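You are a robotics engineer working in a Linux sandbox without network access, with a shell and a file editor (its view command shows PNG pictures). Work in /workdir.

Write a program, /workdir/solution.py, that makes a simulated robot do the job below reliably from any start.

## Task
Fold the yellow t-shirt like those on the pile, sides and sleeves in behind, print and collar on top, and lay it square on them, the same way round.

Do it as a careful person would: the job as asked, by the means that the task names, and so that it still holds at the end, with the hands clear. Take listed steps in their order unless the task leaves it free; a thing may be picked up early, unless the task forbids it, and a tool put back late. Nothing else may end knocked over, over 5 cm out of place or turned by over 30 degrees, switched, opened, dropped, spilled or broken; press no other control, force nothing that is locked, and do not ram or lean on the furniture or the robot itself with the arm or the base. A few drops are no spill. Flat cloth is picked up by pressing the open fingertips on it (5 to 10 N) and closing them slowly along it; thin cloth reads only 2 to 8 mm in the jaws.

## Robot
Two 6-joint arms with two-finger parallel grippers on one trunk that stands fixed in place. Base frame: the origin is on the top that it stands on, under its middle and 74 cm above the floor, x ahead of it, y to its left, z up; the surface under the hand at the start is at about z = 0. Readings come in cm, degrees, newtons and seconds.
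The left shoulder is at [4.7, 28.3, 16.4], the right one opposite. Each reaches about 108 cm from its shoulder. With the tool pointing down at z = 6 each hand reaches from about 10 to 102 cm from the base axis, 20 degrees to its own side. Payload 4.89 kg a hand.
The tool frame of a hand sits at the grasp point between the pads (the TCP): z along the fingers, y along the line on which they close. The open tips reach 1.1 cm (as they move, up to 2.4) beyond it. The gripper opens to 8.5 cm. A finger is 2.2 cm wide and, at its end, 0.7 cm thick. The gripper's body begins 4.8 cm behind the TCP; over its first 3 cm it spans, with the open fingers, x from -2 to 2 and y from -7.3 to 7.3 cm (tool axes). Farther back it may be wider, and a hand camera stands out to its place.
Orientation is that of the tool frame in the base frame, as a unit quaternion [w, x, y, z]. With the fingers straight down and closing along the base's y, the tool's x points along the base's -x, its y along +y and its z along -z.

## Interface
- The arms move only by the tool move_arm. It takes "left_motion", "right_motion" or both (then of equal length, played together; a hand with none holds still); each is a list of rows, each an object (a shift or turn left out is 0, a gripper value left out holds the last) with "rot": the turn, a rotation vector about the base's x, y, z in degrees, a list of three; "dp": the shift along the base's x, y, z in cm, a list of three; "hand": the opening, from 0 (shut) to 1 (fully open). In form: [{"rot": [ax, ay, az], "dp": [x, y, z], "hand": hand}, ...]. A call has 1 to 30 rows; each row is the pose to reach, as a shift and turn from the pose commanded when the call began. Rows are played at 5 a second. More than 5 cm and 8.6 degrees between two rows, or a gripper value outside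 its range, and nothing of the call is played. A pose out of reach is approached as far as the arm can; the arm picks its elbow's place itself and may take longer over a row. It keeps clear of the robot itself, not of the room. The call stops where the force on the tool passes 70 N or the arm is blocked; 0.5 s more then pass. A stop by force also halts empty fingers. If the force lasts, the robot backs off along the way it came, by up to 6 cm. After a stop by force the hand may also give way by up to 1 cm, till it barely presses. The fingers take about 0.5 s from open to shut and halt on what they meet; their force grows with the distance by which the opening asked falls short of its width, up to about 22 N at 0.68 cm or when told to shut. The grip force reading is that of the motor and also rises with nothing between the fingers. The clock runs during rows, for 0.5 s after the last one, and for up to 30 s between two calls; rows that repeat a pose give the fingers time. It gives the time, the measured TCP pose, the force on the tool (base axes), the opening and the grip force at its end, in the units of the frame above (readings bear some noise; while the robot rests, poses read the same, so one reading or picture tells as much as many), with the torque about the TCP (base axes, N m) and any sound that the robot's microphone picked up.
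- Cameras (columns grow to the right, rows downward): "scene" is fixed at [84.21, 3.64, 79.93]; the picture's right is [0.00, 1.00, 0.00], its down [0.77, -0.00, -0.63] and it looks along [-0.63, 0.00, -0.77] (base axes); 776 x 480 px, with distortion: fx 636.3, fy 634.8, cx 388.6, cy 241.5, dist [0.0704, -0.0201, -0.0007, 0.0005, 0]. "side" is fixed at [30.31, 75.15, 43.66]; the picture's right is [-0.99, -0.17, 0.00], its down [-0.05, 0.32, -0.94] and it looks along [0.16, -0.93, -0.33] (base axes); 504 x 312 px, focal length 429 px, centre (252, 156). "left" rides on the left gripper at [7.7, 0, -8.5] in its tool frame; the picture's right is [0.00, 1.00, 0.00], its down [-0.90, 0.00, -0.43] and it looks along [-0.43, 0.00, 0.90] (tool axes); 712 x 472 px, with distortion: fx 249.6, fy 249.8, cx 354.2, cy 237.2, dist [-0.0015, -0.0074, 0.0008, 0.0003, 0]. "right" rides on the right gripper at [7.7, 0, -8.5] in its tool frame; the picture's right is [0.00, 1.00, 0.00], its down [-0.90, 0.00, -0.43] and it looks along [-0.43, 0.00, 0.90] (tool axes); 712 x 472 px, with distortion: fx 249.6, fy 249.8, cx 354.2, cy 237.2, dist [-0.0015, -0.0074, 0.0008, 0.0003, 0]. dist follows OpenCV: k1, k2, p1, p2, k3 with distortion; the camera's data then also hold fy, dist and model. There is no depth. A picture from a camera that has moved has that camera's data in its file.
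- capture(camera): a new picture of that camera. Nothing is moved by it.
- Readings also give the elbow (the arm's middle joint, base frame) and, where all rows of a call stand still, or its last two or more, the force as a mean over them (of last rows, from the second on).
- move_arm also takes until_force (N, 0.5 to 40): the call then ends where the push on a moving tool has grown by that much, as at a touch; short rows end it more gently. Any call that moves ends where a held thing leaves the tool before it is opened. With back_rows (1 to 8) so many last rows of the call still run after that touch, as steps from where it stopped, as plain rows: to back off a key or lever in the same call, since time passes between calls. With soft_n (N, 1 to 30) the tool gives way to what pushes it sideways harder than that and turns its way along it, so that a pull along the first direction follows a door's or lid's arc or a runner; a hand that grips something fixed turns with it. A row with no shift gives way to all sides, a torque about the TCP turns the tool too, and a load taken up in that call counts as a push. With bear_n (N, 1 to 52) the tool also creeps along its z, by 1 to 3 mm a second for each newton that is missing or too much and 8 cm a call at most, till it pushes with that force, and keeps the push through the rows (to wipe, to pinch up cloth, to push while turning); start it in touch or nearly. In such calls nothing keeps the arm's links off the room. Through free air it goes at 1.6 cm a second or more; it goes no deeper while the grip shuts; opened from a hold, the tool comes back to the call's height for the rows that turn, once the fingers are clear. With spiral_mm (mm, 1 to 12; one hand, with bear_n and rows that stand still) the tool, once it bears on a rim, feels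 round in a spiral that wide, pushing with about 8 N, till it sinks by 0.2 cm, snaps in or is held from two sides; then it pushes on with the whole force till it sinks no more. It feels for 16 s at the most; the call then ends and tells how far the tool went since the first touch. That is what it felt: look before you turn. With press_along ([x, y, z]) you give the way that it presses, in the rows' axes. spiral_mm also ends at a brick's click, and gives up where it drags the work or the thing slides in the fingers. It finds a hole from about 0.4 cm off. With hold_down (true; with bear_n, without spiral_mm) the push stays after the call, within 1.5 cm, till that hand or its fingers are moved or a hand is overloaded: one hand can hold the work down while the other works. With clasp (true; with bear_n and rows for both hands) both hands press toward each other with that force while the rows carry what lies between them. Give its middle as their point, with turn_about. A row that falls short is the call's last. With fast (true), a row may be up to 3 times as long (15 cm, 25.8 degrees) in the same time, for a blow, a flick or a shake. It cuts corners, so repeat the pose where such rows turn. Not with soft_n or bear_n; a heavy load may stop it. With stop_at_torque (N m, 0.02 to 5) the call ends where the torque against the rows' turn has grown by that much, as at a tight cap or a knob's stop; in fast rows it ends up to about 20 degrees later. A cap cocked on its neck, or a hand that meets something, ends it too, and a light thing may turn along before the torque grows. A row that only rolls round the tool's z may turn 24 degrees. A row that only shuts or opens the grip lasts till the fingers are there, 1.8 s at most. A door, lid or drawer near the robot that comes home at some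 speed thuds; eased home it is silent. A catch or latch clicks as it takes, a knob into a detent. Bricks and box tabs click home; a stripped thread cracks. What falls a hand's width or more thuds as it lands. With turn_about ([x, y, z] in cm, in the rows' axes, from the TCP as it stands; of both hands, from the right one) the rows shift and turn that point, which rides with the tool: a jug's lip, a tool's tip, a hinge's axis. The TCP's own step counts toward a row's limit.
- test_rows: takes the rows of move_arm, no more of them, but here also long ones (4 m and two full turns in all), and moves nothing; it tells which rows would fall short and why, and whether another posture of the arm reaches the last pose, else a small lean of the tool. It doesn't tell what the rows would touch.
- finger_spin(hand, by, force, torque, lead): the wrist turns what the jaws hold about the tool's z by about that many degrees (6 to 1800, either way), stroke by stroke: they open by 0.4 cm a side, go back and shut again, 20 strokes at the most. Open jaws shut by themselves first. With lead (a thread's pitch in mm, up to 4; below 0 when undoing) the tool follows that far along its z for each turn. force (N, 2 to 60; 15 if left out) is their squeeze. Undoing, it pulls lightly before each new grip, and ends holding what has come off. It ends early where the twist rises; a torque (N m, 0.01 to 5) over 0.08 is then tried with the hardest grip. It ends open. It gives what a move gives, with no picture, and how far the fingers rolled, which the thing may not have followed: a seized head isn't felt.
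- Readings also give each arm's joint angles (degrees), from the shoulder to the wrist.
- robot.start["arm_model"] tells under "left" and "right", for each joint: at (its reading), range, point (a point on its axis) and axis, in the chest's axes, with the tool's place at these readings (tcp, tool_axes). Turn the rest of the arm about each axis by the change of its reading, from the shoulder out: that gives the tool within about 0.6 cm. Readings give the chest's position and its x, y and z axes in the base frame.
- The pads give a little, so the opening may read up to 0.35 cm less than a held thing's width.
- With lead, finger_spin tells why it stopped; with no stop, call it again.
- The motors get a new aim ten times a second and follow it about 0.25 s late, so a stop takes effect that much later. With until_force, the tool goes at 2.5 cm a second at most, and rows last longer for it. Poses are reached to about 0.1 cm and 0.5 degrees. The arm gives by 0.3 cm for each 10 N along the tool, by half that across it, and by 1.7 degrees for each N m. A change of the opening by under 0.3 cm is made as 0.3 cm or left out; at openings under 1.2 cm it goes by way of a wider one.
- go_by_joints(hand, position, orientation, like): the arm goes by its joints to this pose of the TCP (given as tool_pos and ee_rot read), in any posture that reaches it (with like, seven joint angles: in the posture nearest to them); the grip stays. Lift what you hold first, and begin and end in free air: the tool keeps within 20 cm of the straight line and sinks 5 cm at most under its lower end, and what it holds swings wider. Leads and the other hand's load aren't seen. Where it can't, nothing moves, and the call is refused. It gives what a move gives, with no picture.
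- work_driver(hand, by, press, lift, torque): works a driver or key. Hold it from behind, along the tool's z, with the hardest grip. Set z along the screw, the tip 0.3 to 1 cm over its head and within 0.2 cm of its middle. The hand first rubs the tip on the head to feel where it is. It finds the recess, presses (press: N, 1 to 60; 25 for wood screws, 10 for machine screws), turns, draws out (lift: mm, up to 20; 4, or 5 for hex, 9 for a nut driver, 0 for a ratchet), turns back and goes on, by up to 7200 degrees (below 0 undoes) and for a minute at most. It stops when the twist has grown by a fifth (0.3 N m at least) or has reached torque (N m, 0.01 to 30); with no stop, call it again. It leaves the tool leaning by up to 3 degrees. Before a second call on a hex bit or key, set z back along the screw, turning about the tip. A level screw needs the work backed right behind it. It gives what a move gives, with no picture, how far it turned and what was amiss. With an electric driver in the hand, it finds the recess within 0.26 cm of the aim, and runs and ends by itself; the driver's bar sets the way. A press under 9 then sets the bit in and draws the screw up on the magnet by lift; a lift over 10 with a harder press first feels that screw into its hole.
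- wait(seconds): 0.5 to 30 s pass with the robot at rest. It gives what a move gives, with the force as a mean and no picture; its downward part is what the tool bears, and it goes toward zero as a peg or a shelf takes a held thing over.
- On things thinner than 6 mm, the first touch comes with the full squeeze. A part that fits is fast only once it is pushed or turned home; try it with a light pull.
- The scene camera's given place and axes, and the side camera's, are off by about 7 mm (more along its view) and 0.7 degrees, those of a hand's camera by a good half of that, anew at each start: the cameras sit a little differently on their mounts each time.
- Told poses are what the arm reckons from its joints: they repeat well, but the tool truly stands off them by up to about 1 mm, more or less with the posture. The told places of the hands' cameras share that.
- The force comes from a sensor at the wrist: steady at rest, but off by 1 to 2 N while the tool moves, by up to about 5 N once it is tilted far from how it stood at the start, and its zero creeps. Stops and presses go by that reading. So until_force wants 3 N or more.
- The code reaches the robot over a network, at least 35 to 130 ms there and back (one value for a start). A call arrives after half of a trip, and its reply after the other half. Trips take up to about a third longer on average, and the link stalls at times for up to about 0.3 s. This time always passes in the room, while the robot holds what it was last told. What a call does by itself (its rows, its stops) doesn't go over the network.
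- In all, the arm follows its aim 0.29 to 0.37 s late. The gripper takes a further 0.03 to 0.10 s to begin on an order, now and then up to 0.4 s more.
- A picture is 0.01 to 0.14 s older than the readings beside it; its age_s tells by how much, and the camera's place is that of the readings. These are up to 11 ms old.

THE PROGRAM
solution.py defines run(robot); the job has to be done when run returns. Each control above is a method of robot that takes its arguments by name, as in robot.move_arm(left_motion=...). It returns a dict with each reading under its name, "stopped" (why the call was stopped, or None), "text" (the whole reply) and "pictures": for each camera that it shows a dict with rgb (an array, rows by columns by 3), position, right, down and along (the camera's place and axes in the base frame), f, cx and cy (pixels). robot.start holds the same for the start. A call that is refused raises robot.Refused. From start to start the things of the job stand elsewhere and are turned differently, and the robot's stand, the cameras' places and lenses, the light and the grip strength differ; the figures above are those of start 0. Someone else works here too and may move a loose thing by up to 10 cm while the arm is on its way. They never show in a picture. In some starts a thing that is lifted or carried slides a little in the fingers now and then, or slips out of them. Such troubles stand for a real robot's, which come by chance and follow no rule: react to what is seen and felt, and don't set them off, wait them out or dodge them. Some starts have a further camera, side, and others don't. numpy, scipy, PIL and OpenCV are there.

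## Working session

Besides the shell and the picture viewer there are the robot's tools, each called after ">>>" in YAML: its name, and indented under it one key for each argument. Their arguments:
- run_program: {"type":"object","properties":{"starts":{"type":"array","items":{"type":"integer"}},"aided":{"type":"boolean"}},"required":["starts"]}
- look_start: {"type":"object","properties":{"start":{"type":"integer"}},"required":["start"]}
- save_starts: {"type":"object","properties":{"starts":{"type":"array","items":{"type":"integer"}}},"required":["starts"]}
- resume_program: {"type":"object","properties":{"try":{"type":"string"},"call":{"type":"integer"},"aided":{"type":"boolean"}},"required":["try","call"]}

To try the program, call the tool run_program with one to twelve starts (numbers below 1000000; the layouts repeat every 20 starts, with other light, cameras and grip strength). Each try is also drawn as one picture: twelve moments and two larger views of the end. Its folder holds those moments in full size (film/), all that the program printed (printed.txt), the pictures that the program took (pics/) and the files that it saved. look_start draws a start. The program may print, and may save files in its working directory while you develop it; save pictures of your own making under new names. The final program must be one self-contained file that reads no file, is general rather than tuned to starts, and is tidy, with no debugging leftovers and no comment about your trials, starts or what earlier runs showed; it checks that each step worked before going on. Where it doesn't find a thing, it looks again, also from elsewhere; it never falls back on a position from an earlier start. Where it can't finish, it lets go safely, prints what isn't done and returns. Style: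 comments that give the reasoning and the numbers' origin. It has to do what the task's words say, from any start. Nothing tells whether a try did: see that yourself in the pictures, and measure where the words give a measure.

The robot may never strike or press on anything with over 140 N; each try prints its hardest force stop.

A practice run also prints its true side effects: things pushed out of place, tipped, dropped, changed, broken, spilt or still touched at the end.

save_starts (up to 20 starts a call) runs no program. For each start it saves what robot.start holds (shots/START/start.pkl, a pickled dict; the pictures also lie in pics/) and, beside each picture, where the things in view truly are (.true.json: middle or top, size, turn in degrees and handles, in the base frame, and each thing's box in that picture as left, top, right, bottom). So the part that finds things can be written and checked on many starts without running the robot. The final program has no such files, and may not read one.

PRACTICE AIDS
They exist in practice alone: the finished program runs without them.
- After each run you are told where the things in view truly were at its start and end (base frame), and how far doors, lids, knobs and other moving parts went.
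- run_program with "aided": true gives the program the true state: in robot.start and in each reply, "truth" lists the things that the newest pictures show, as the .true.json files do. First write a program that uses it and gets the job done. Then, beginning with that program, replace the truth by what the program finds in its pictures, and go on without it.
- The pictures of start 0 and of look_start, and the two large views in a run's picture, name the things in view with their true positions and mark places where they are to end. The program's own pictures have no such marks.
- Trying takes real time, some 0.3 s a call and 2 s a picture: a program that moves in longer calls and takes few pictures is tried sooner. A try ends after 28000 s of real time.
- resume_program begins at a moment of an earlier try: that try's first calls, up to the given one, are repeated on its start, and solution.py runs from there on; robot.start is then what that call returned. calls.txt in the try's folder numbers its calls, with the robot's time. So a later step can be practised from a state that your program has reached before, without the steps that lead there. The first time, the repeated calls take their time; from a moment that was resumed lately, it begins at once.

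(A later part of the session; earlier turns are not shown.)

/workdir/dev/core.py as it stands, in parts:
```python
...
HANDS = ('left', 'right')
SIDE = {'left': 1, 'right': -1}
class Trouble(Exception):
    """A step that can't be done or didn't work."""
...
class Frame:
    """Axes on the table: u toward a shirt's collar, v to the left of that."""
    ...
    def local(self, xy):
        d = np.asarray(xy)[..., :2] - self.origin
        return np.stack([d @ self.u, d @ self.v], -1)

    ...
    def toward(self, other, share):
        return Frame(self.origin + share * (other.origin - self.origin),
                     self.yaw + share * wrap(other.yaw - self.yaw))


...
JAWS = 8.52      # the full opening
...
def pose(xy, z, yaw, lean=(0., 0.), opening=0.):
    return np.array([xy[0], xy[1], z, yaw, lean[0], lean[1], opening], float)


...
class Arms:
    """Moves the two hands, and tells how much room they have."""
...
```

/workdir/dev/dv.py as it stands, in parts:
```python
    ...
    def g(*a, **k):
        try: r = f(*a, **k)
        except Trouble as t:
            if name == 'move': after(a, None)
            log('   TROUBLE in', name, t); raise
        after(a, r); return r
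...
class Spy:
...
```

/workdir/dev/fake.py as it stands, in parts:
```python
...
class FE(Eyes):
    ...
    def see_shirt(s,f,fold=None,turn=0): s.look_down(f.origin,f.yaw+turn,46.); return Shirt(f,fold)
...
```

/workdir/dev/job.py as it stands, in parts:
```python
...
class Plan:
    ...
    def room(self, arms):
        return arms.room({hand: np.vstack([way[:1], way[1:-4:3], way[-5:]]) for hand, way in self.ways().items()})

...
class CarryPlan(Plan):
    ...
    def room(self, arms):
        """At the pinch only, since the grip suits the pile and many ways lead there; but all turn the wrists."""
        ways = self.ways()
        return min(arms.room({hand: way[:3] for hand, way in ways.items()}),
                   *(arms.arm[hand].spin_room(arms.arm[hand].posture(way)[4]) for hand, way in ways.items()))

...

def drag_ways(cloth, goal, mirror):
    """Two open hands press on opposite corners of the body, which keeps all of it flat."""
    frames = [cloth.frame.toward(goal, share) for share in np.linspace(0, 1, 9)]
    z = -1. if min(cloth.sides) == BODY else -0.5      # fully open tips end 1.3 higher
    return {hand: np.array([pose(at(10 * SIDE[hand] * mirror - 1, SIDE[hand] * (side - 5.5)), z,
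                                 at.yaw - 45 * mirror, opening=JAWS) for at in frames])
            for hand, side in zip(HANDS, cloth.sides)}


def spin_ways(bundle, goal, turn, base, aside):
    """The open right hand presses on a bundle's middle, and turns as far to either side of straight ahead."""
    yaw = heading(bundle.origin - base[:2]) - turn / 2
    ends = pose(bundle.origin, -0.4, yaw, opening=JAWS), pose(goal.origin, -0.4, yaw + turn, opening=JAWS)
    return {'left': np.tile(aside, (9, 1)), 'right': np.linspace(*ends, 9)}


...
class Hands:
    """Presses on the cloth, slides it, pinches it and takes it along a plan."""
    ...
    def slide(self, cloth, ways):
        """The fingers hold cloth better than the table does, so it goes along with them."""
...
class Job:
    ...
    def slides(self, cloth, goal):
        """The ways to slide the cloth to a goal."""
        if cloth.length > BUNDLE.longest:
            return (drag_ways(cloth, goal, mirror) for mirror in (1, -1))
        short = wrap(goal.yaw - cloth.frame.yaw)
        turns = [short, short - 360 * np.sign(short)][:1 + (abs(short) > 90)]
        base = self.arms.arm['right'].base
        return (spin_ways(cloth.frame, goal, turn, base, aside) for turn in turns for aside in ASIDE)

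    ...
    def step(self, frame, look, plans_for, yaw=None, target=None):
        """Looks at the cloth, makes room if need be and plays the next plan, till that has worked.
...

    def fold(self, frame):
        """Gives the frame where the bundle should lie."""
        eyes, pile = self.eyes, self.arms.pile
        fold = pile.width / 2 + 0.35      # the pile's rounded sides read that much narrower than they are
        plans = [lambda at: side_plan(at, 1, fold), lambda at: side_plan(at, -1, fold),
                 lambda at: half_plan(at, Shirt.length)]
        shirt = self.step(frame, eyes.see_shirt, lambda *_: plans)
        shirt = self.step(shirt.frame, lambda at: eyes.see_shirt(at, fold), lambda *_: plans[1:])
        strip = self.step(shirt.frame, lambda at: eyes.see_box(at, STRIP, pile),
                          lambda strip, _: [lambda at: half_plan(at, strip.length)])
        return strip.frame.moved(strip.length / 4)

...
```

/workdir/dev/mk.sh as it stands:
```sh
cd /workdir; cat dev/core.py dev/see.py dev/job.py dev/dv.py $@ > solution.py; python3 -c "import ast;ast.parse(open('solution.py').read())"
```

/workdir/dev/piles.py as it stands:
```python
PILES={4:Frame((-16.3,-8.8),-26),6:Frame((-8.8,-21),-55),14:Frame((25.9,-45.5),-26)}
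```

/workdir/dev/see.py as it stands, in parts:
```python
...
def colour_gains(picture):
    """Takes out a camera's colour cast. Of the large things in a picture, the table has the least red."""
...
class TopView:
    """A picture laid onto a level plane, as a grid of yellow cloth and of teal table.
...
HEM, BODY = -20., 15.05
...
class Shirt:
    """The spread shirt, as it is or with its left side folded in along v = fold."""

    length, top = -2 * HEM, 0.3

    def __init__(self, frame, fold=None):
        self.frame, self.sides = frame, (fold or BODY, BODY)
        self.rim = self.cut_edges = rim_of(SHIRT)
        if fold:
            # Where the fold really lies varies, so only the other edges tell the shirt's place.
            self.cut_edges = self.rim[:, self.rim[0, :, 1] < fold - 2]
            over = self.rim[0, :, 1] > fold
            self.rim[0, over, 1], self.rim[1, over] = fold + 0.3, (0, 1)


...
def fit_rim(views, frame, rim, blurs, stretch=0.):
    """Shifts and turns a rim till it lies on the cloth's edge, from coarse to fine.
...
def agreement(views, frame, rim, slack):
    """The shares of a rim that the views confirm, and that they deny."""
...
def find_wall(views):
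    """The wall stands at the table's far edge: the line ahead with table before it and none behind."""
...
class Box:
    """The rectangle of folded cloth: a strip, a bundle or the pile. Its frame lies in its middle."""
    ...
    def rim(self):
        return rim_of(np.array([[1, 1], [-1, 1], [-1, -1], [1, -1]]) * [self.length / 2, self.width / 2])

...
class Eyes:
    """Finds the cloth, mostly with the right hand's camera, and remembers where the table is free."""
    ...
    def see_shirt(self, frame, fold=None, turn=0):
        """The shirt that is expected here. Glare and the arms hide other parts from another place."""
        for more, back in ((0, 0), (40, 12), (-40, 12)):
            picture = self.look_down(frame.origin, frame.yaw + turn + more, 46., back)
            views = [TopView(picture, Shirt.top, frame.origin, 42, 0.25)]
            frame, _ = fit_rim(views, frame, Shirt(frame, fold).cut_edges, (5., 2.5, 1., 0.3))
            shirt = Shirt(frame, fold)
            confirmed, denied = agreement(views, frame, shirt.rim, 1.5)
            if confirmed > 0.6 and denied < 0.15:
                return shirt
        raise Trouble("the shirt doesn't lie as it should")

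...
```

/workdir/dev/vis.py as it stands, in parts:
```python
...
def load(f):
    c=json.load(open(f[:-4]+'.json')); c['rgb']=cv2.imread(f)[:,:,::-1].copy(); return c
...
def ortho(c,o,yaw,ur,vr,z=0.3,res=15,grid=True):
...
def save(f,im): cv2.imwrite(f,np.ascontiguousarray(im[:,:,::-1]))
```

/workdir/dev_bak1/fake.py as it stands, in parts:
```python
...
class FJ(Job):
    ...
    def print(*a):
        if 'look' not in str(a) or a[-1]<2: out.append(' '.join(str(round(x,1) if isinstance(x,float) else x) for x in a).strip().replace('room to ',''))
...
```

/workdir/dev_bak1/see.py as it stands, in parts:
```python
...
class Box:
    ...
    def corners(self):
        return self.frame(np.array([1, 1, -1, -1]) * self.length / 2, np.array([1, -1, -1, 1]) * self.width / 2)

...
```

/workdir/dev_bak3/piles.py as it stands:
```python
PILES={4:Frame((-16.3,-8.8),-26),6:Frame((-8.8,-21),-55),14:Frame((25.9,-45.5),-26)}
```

View /workdir/pics/m.png

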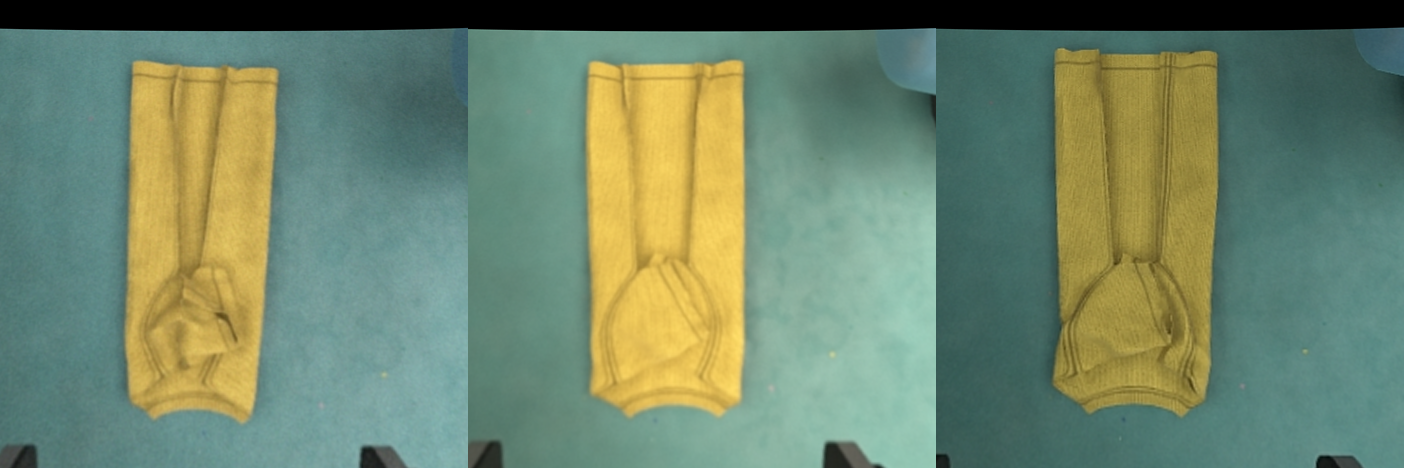

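```bash
cd /workdir && python3 - <<'E'
import sys,glob; sys.path.insert(0,'dev')
from vis import *
ims=[]
for k in ('034','050','068'):
    p=load(f'runs/046_start344/pics/{k}_right.png'); ims.append(ortho(p,p['position'][:2],np.degrees(np.arctan2(p['right'][1],p['right'][0]))+90,(-24,26),(-27,27),z=.3,res=9,grid=False))
save('pics/m.png',np.hstack(ims))
E
sed -n '/PLACE 1/,/SEE strip/p' runs/046_start344/log.txt | cut -c1-150 | sed -n '8,44p'
```

```text
[108.2] travel | l [28.1 36.  21.9  0.1] F[-0.4  0.4  0. ] w3.0 | r [ 44.9   4.6  34.2 -12.7] F[ 0.2 -0.2  0.4] w8.53
   agreement 0.97 0.0
   SEE shirt [38.92  5.98] -13.17
      true own [-19.6 -15.2   0.2] [-19.8  14.9   0.2] [10.7 23.   0.2] [ 10.3 -23.    0.2] neck [18.5 -0.1  0.2] c [ 0.7 -0.   0.2] top 0.9
[113.0] travel | l [52.  25.1  4.9 17.8] F[-0.5  0.7  0.4] w3.59 | r [ 25.1  23.7   4.9 -13.2] F[0.  0.1 0.8] w3.51
   allowed 2.83
[115.7] press | l [51.9 25.1  0.5 17.8] F[-0.6 -0.2  0. ] w3.59 | r [ 25.1  23.7   0.6 -13.2] F[0.  0.1 0.6] w3.51
[117.2] press | l [52.1 25.1  0.1 17.7] F[-1.8 -0.1  9.5] w3.65 | r [ 25.1  23.7   0.1 -13.2] F[-1.3 -0.5  8.5] w3.51
[119.9] pinch | l [52.4 23.7  0.2 18.1] F[-0.5  2.7  7.6] w0.27 | r [ 24.8  22.3   0.2 -13.2] F[-0.4  1.3  9.2] w0.27
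[123.4] handle | l [ 47.5   2.6   1.2 -44.2] F[0.7 0.6 0.6] w0.24 | r [ 23.1  15.3   1.2 -13.2] F[-1.4  1.1  2. ] w0.24
[127.1] let_go | l [ 44.6  -0.3  12.  -44.2] F[0.2 0.3 0.5] w2.89 | r [ 22.1  10.9  12.  -13.2] F[0.1 0.3 0.1] w2.92
[130.6] travel | l [28.  35.9 21.9  0. ] F[0.  0.3 0.3] w2.89 | r [ 44.9   4.6  34.1 -12.9] F[0.2 0.  0.4] w8.53
   agreement 0.67 0.16
[134.2] travel | l [28. 36. 22. -0.] F[-0.4  0.5  0. ] w2.89 | r [36.   4.9 36.1 26.8] F[0.2 0.7 0.2] w8.53
   agreement 0.64 0.14
   SEE shirt [38.87  6.37] -13.06
      true own [-19.9 -15.1   0.2] [-19.6   1.7   1.6] [11.4  3.   1.5] [ 10.9 -22.9   0.2] neck [18.2 -0.1  0.2] c [ 0.4 -3.3  0.5] top 3.0
   PLACE 2 None
   PLACE 1 (array([39., 12.]), -37.055331197746995)
[169.1] travel | l [ 48.3   7.3   5.  -57.7] F[0.1 0.6 0.2] w8.53 | r [ 26.   -0.4   5.  -57.9] F[0.  0.2 0.8] w8.53
[171.7] press | l [ 48.3   7.4   0.2 -58.2] F[0.4 0.3 0.2] w8.53 | r [ 26.   -0.4   0.2 -57.9] F[0.  0.1 0.7] w8.53
[173.2] press | l [ 48.4   7.4  -0.8 -58.2] F[-1.1  0.6  6. ] w8.53 | r [ 26.   -0.5  -1.1 -58.4] F[-0.6 -1.3  7. ] w8.53
[174.7] slide | l [ 48.4   8.   -0.8 -69.8] F[ 0.6 -1.   5.9] w8.61 | r [ 25.    5.2  -1.1 -70. ] F[-0.4 -1.8  5.5] w8.56
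[176.2] slide | l [ 48.1   9.   -0.9 -82. ] F[ 0.4 -1.   6.1] w8.64 | r [ 24.4  10.9  -1.1 -81.8] F[ 0.6 -1.5  7.3] w8.56
[177.4] slide | l [ 48.    9.2   7.8 -82.1] F[0.4 0.4 0. ] w8.53 | r [ 24.4  11.    7.8 -81.7] F[-0.1  0.4  0. ] w8.53
   TROUBLE in move a move was stopped: stopped in row 3 (left hand): the held thing left the tool; the commanded pose is now the measured one
[178.4] slide | l [ 48.    9.   12.1 -82.1] F[0.2 0.5 0.4] w8.53 | r [ 24.4  10.9  12.1 -81.7] F[-0.3  0.3  0.4] w8.53
[182.3] travel | l [28.1 36.  22.   0.2] F[0.4 0.1 0. ] w3.05 | r [ 43.8   8.3  34.  -37.2] F[-0.1 -0.2  0.5] w8.53
   agreement 0.68 0.14
   SEE shirt [38.9  11.88] -36.89
      true own [-19.7 -14.9   0.2] [-19.4   1.7   1.6] [11.5  3.2  1.5] [ 11.  -22.7   0.3] neck [18.5  0.4  0.2] c [ 0.6 -3.1  0.5] top 3.0
[186.4] travel | l [ 16.4  11.1   5.  -36.8] F[ 0.3  0.7 -0.5] w3.35 | r [ 32.6 -10.4   4.9 -67.7] F[ 0.  -0.1  0.4] w3.73
   allowed 2.16
[189.1] press | l [ 16.5  11.1   0.6 -36.8] F[ 0.3  0.2 -0.2] w3.35 | r [ 32.6 -10.4   0.6 -67.7] F[0.1 0.4 0.7] w3.73
[190.6] press | l [ 16.5  11.1   0.1 -36.8] F[ 0.8 -0.4  7.7] w3.4 | r [ 32.7 -10.3   0.  -68.3] F[ 0.6 -0.3  9.5] w3.75
[193.3] pinch | l [ 17.3  12.3   0.2 -37.1] F[ 0.5 -0.3  6.6] w0.35 | r [ 34.   -9.8   0.2 -68. ] F[-1.  -0.5  6.1] w0.35
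[196.8] handle | l [ 21.5  18.    1.3 -36.7] F[0.  0.6 0.9] w0.32 | r [47.   7.4  1.3 -5.6] F[ 1.7 -1.6  2.1] w0.27
```

View /workdir/pics/m.png

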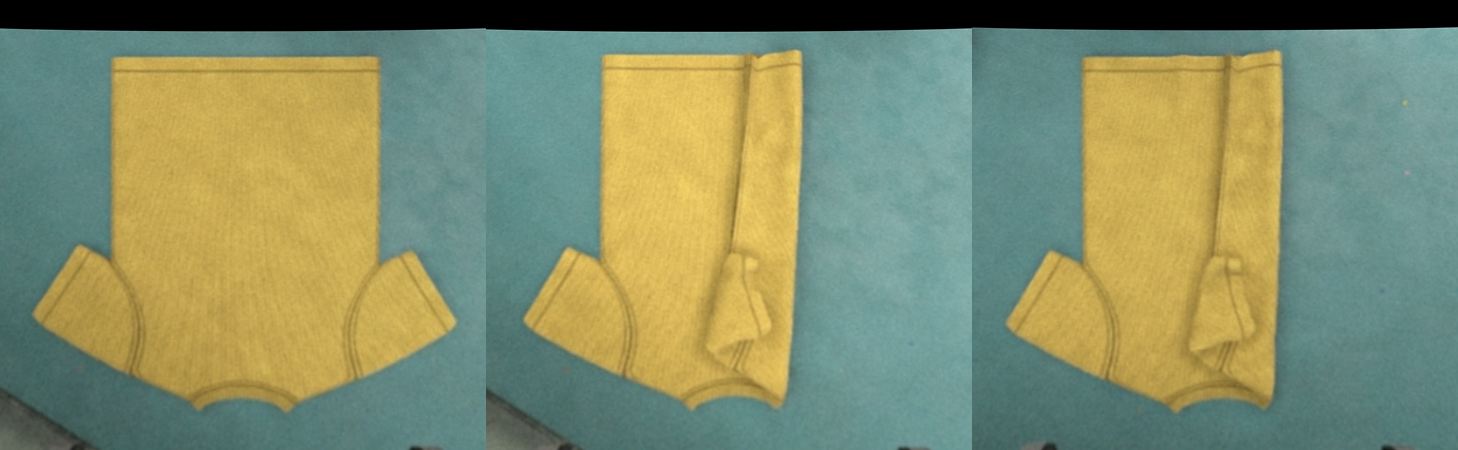

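```bash
cd /workdir && python3 - <<'E'
import sys,glob,re; sys.argv=sys.argv[:1]
exec(open('dev/fake.py').read().split("if __name__")[0])
A={0:[],1:[]}
for f in sorted(glob.glob('runs/03[3-9]*/log.txt')+glob.glob('runs/04*/log.txt')):
    n=0; first=True
    for l in open(f):
        if 'handle' in l: n=1
        if 'agreement' in l:
            if not first: A[n].append([float(x) for x in l.split()[1:]])
            first=False
for n in A:
    a=np.array(A[n]); print(n,len(a),'conf',np.percentile(a[:,0],[0,1,5,50])*100,'denied',np.sort(a[:,1])[-25:]*100)
for k in ('030','033','037'):
    f=f'runs/049_start617/pics/{k}_right.png'; p=json.load(open(f[:-3]+'json')); p['rgb']=cv2.imread(f)[...,::-1].copy(); p['gains']=colour_gains(p)
    F=Frame((39,0),-4); v=[TopView(p,.3,F.origin,42,.25)]; F,_=fit_rim(v,F,Shirt(F).rim,(5,2.5,1,.3)); print(F.origin,F.yaw,agreement(v,F,Shirt(F).rim,1.5),agreement(v,F,Shirt(F).rim,1.))
E
grep -h "agreement" runs/046_start344/log.txt | tail -3
```

```text
0 415 conf [71.  73.1 82.  95. ] denied [ 1.  1.  1.  1.  1.  1.  1.  1.  1.  2.  2.  2.  2.  2.  2.  2.  3.  3.  4. 10. 10. 10. 11. 11. 11.]
1 170 conf [64.  67.7 92.  99. ] denied [ 0.  0.  0.  0.  0.  0.  0.  0.  0.  0.  0.  0.  0.  0.  0.  1.  1.  1.  1.  1.  1.  2. 14. 14. 16.]
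[38.6  0.1] -4.3705421081361955 (0.6948051948051948, 0.2077922077922078) (0.6623376623376623, 0.2987012987012987)
[38.7  0.1] -4.391659827916329 (0.6038961038961039, 0.2077922077922078) (0.577922077922078, 0.2987012987012987)
[38.7  0.2] -4.386065882357283 (0.6038961038961039, 0.2077922077922078) (0.5844155844155844, 0.2987012987012987)
   agreement 0.67 0.16
   agreement 0.64 0.14
   agreement 0.68 0.14
```

```bash
cd /workdir && grep -H -B1 -A1 "agreement 0\.[0-9]* 0\.1[01]*$" runs/03[3-9]*/log.txt runs/04*/log.txt | cut -c1-190 | head -30
```

```text
runs/035_start323/log.txt-[4.1] travel | l [28.  36.  22.  -0.2] F[ 0.3 -0.4 -0.2] w2.97 | r [ 32.8 -12.   34.1 -86.8] F[ 0.  -0.2  0.1] w8.51
runs/035_start323/log.txt:   agreement 0.74 0.1
runs/035_start323/log.txt-   SEE shirt [33.95 -6.31] 1.22
--
runs/035_start323/log.txt-[11.8] travel | l [27.9 36.  22.   0.2] F[ 0.4 -0.3  0. ] w2.97 | r [32.9  0.3 34.1 92.5] F[ 0.2 -0.1  1.1] w8.51
runs/035_start323/log.txt:   agreement 0.71 0.11
runs/035_start323/log.txt-   SEE shirt [32.76 -5.19] 4.26
--
runs/037_start323/log.txt-[4.0] travel | l [28.  36.  22.  -0.1] F[ 0.4 -0.3 -0.2] w2.97 | r [ 32.8 -11.9  34.1 -87. ] F[ 0.2 -0.2  0. ] w8.51
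runs/037_start323/log.txt:   agreement 0.73 0.11
runs/037_start323/log.txt-   SEE shirt [33.99 -6.3 ] 1.09
--
runs/037_start323/log.txt-[11.8] travel | l [28.  36.  22.  -0.1] F[ 0.5 -0.2  0.2] w2.97 | r [32.8  0.3 34.1 92.6] F[0.3 0.1 0.9] w8.51
runs/037_start323/log.txt:   agreement 0.72 0.11
runs/037_start323/log.txt-   SEE shirt [32.77 -5.16] 4.19
--
runs/038_start323/log.txt-[4.1] travel | l [28.  36.  22.  -0.1] F[ 0.8 -0.4 -0.1] w2.97 | r [ 32.8 -12.   34.1 -87.1] F[ 0.4 -0.1  0. ] w8.51
runs/038_start323/log.txt:   agreement 0.72 0.1
runs/038_start323/log.txt-   SEE shirt [33.95 -6.3 ] 1.24
--
runs/038_start323/log.txt-[11.8] travel | l [28.  36.  22.  -0.1] F[ 0.5 -0.2  0.1] w2.97 | r [32.9  0.4 34.1 92.8] F[0.2 0.  0.6] w8.51
runs/038_start323/log.txt:   agreement 0.71 0.1
runs/038_start323/log.txt-   SEE shirt [32.75 -5.2 ] 4.24
```

```bash
cd /workdir && python3 - <<'E'
s=open('dev/see.py').read()
s=s.replace('''    """The spread shirt, as it is or with its left side folded in along v = fold."""

    length, top = -2 * HEM, 0.3
''','''    """The spread shirt, as it is or with its left side folded in along v = fold.

    amiss is the share of its rim where the cloth is seen not to lie.
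    """

    length, top, amiss = -2 * HEM, 0.3, 0.
''')
s=s.replace('''            confirmed, denied = agreement(views, frame, shirt.rim, 1.5)
            if confirmed > 0.6 and denied < 0.15:
                return shirt
''','''            confirmed, shirt.amiss = agreement(views, frame, shirt.rim, 1.5)
            # A side that has stayed out would be 0.3 of the rim. A spread shirt can still be smoothed.
            if confirmed > 0.55 and shirt.amiss < (0.2 if fold else 0.35):
                return shirt
''')
open('dev/see.py','w').write(s)
s=open('dev/job.py').read()
a=s.index('def drag_ways('); b=s.index('def spin_ways(')
s=s[:a]+'''def drag_ways(cloth, goal, mirror, stretch=0.):
    """Two open hands press on opposite corners of the body, which keeps all of it flat.

    With some stretch, each hand also goes that far outward, along and across the shirt.
    """
    stops = [(cloth.frame.toward(goal, share), stretch * share) for share in np.linspace(0, 1, 9)]
    z = -1. if min(cloth.sides) == BODY else -0.5      # fully open tips end 1.3 higher
    return {hand: np.array([pose(at((10 + out) * SIDE[hand] * mirror - 1, SIDE[hand] * (side - 5.5 + out)), z,
                                 at.yaw - 45 * mirror, opening=JAWS) for at, out in stops])
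            for hand, side in zip(HANDS, cloth.sides)}


'''+s[b:]
s=s.replace('''            return (drag_ways(cloth, goal, mirror) for mirror in (1, -1))
''','''            # Cloth that is pushed may buckle, so the diagonal that lies more along the way comes first.
            first = 1 if np.prod(cloth.frame.local(goal.origin)) > 0 else -1
            return (drag_ways(cloth, goal, mirror) for mirror in (first, -first))
''')
s=s.replace('''    def fold(self, frame):
''','''    def flat_shirt(self, frame):
        """Looks at the spread shirt. A pleat, as a slide may leave one, is drawn out by the corners."""
        shirt = self.eyes.see_shirt(frame)
        for mirror in (1, -1, 1, -1):
            ways = drag_ways(shirt, shirt.frame, mirror, 1.3)
            if shirt.amiss > 0.08 and self.arms.room(ways) > 0:      # the errors of seeing give 0.04 at most
                self.hands.slide(shirt, ways)
                shirt = self.eyes.see_shirt(shirt.frame)
        if shirt.amiss > 0.2:
            raise Trouble("the shirt doesn't lie flat")
        return shirt

    def fold(self, frame):
''')
s=s.replace("shirt = self.step(frame, eyes.see_shirt, lambda *_: plans)","shirt = self.step(frame, self.flat_shirt, lambda *_: plans)")
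open('dev/job.py','w').write(s)
E
cat > /tmp/mk617.py <<'E'
import sys,pickle; sys.argv=sys.argv[:1]
exec(open('dev/fake.py').read().split("if __name__")[0]); sys.path.insert(0,'dev'); from vis import load
d='runs/049_start617'; st=pickle.load(open('shots/17/start.pkl','rb'))
ps={c:load(f'{d}/pics/000_{c}.png') for c in ('scene','left','right')}; g={c:colour_gains(p).tolist() for c,p in ps.items()}
w=find_wall([TopView(dict(ps[h],gains=g[h]),0.) for h in HANDS])
open('/tmp/res.py','w').write(f'''
def mkbox(f,l,w,top):
    b=Box.__new__(Box); b.frame,b.length,b.width,b.top=f,l,w,top; return b
def resumed(robot):
    robot.start.setdefault('arm_model', {st['arm_model']}); robot.start.setdefault('chest position', {list(st['chest position'])})
    j=Job.__new__(Job); j.arms=Arms(robot); e=j.eyes=Eyes.__new__(Eyes); j.hands=Hands(j.arms,e); j.to_do=list('abcde')
    e.arms,e.error,e.missed,e.pictures,e.free,e.gains=j.arms,np.zeros(3),None,[],False,{{c:np.array(v) for c,v in {g}.items()}}
    j.arms.wall=(np.array({w[0].tolist()}),{float(w[1])}); j.arms.pile=mkbox(Frame((33.7,-37.9),24),18.3,16.6,4.1)
    return j
def run(robot):
    try: main(resumed(Spy(robot)))
    except Exception: print(traceback.format_exc()[-900:])
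def main(j):
    print(j.flat_shirt(Frame((39,0),-4)).amiss)
''')
E
python3 /tmp/mk617.py; sh dev/mk.sh /tmp/res.py; python3 -c "import solution"; rm -f log.txt
```

```text
(no output)
```

>>> resume_program:
  try: "049_start617"
  call: 21

```text
start 617: the program ran to its end; ended at 88 s after 40 calls; force stops 0; side effects: none; picture: runs/050_start617/film.png
truly, at the start (base frame, cm): yellow t-shirt middle [36.3, 1.4, 0.2], its own corners (two of the hem, then the upper outer ends) [[13.0, -8.9, 0.2], [19.5, 20.5, 0.3], [51.1, 21.7, 0.3], [41.2, -23.3, 0.3]], the middle of its top edge [53.9, -2.5, 0.2], 100% lying open; silk primula pot middle [74.0, 52.8, 6.5], turned -90.0 degrees; folded yellow t-shirt middle [33.7, -37.9, 3.0], turned -66.0 degrees; folded yellow t-shirt middle [34.4, -37.9, 1.0], turned -68.0 degrees
truly, at the end (base frame, cm): yellow t-shirt middle [38.9, 0.5, 0.2], its own corners (two of the hem, then the upper outer ends) [[17.6, -12.9, 0.2], [20.3, 16.9, 0.3], [51.2, 22.0, 0.1], [45.7, -22.9, 0.2]], the middle of its top edge [56.4, -1.1, 0.2], 100% lying open
0.012987012987012988
```

```bash
cd /workdir && cut -c1-150 runs/050_start617/log.txt; python3 - <<'E'
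import sys,glob; sys.path.insert(0,'dev')
from vis import *
fs=[f for f in sorted(glob.glob('runs/050_start617/pics/*_right.png')) if abs(load(f)['position'][2]-46)<2]
print(fs)
ims=[ortho(load(f),[39,0],-4,(-24,24),(-27,27),z=.3,res=10,grid=False) for f in fs[-3:]]
save('pics/m.png',np.hstack(ims))
E
```

```text
[36.0] travel | l [28.  36.  22.   0.3] F[ 0.  -0.3 -0.4] w2.99 | r [45.1 -0.4 34.2 -3.7] F[-0.6 -0.1 -0.4] w8.51
   agreement 0.69 0.19
   SEE shirt [38.55  0.15] -4.4
[40.2] travel | l [ 48.2   9.    5.  -49.6] F[-0.1  0.   0.7] w8.51 | r [ 26.9  -8.5   5.1 -49.4] F[ 0.2 -0.2  0.6] w8.51
[42.6] press | l [ 48.2   9.   -0.3 -49.5] F[-0.1  0.3  0.4] w8.51 | r [ 26.8  -8.6  -0.3 -49.3] F[ 0.1 -0.2  0.3] w8.51
[44.0] press | l [ 48.3   8.9  -1.1 -49. ] F[-0.3  1.8  6.5] w8.51 | r [ 26.9  -8.5  -1.1 -49.4] F[-0.4  0.   6.4] w8.56
[45.5] slide | l [ 48.9   9.5  -1.1 -49.4] F[-2.7 -2.5  5.4] w8.6 | r [ 26.3  -9.   -1.1 -49.4] F[2.1 2.2 5.3] w8.56
[47.0] slide | l [ 49.6  10.1  -1.1 -49.5] F[-4.2 -3.5  6.4] w8.6 | r [ 25.4  -9.7  -1.1 -49.4] F[3.5 2.7 4.9] w8.56
[48.4] slide | l [ 49.6  10.3  11.8 -49.5] F[-0.6 -0.3 -0.5] w8.51 | r [ 25.3  -9.9  11.7 -49.4] F[-0.1  0.3 -0.3] w8.51
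[51.1] travel | l [28.1 36.  22.  -0. ] F[ 0.4  0.  -0.2] w2.97 | r [44.6 -0.3 34.2 -4.4] F[ 0.   0.  -0.1] w8.51
   agreement 0.6 0.31
   SEE shirt [39.28 -1.15] -6.23
[54.9] travel | l [29.3  9.6  5.  38.6] F[-0.3 -0.4  0.3] w8.51 | r [ 47.2 -11.7   5.   38.5] F[-0.1  0.3  0.8] w8.51
   MOVED
[58.7] travel | l [28.  35.9 22.   0.1] F[-0.3 -0.6 -0.3] w2.99 | r [45.3 -1.8 34.2 -5.9] F[ 0.2 -0.1 -0.5] w8.51
   agreement 0.6 0.3
   SEE shirt [39.28 -1.08] -6.18
[63.1] travel | l [ 49.2   7.5   5.  -51.3] F[-0.7  0.3  0.4] w8.51 | r [ 27.3  -9.4   5.  -51.3] F[-0.6  0.3  0.2] w8.51
[64.4] press | l [ 49.3   7.4  -0.3 -51.3] F[-0.1 -0.3  0.5] w8.51 | r [ 27.3  -9.4  -0.3 -51.3] F[0.2 0.3 0.5] w8.51
[65.8] press | l [ 49.3   7.4  -1.1 -50.8] F[-0.2  1.3  5.5] w8.56 | r [ 27.4  -9.3  -1.1 -51.3] F[ 0.5 -0.2  7.2] w8.56
[67.3] slide | l [ 49.9   7.9  -1.1 -51.4] F[-3.3 -2.3  8.2] w8.6 | r [ 26.7  -9.9  -1.1 -50.7] F[2.5 2.2 5.4] w8.51
[68.7] slide | l [ 50.6   8.6  -1.1 -51.4] F[-4.8 -3.8  6.4] w8.6 | r [ 25.9 -10.5  -1.  -51.2] F[3.8 3.4 6.1] w8.56
[70.2] slide | l [ 50.7   8.7  11.8 -51. ] F[-0.3 -0.2  0. ] w8.51 | r [ 25.6 -10.7  11.7 -51.2] F[0.2 0.1 0. ] w8.51
[73.1] travel | l [28.  35.9 22.  -0.1] F[ 0.2 -0.4 -0.1] w3.04 | r [45.4 -1.7 34.2 -6.7] F[-0.6  0.1  0. ] w8.51
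   agreement 0.59 0.32
   SEE shirt [39.23 -0.91] -5.42
[77.0] travel | l [29.1  9.7  5.  39.8] F[-0.3 -0.2  0.2] w8.51 | r [ 47.3 -11.3   5.   39.9] F[-0.4 -0.4  0.1] w8.51
[78.2] press | l [29.2  9.6 -0.3 39.6] F[-0.3  0.1  0.2] w8.51 | r [ 47.2 -11.3  -0.3  39.8] F[0.1 0.3 0.5] w8.51
[79.7] press | l [29.3  9.6 -1.1 39.3] F[-1.7  1.1  6.6] w8.56 | r [ 47.3 -11.2  -1.2  39.4] F[-1.8 -0.8  6.1] w8.56
[81.1] slide | l [28.7 10.3 -1.1 39.6] F[ 0.5 -1.8  5.8] w8.6 | r [ 47.8 -11.9  -1.2  39.4] F[-1.6  1.6  5.5] w8.51
[82.5] slide | l [28.  11.1 -1.1 39.7] F[ 1.7 -1.5  5.4] w8.56 | r [ 48.5 -12.6  -1.1  39.6] F[-1.4  1.3  5.9] w8.56
[84.0] slide | l [27.9 11.2 11.8 39.7] F[-0.6 -0.3 -0.7] w8.51 | r [ 48.4 -12.8  11.8  39.9] F[-0.2 -0.2 -0.1] w8.51
[86.5] travel | l [28. 36. 22. -0.] F[-0.5 -0.5 -0.6] w3.04 | r [45.4 -1.4 34.  -5.5] F[-0.3 -0.3 -0.2] w8.51
   agreement 0.94 0.01
   SEE shirt [38.32  0.39] -5.35
PRINT 0.01
['runs/050_start617/pics/031_right.png', 'runs/050_start617/pics/046_right.png', 'runs/050_start617/pics/054_right.png', 'runs/050_start617/pics/065_right.png', 'runs/050_start617/pics/076_right.png']
```

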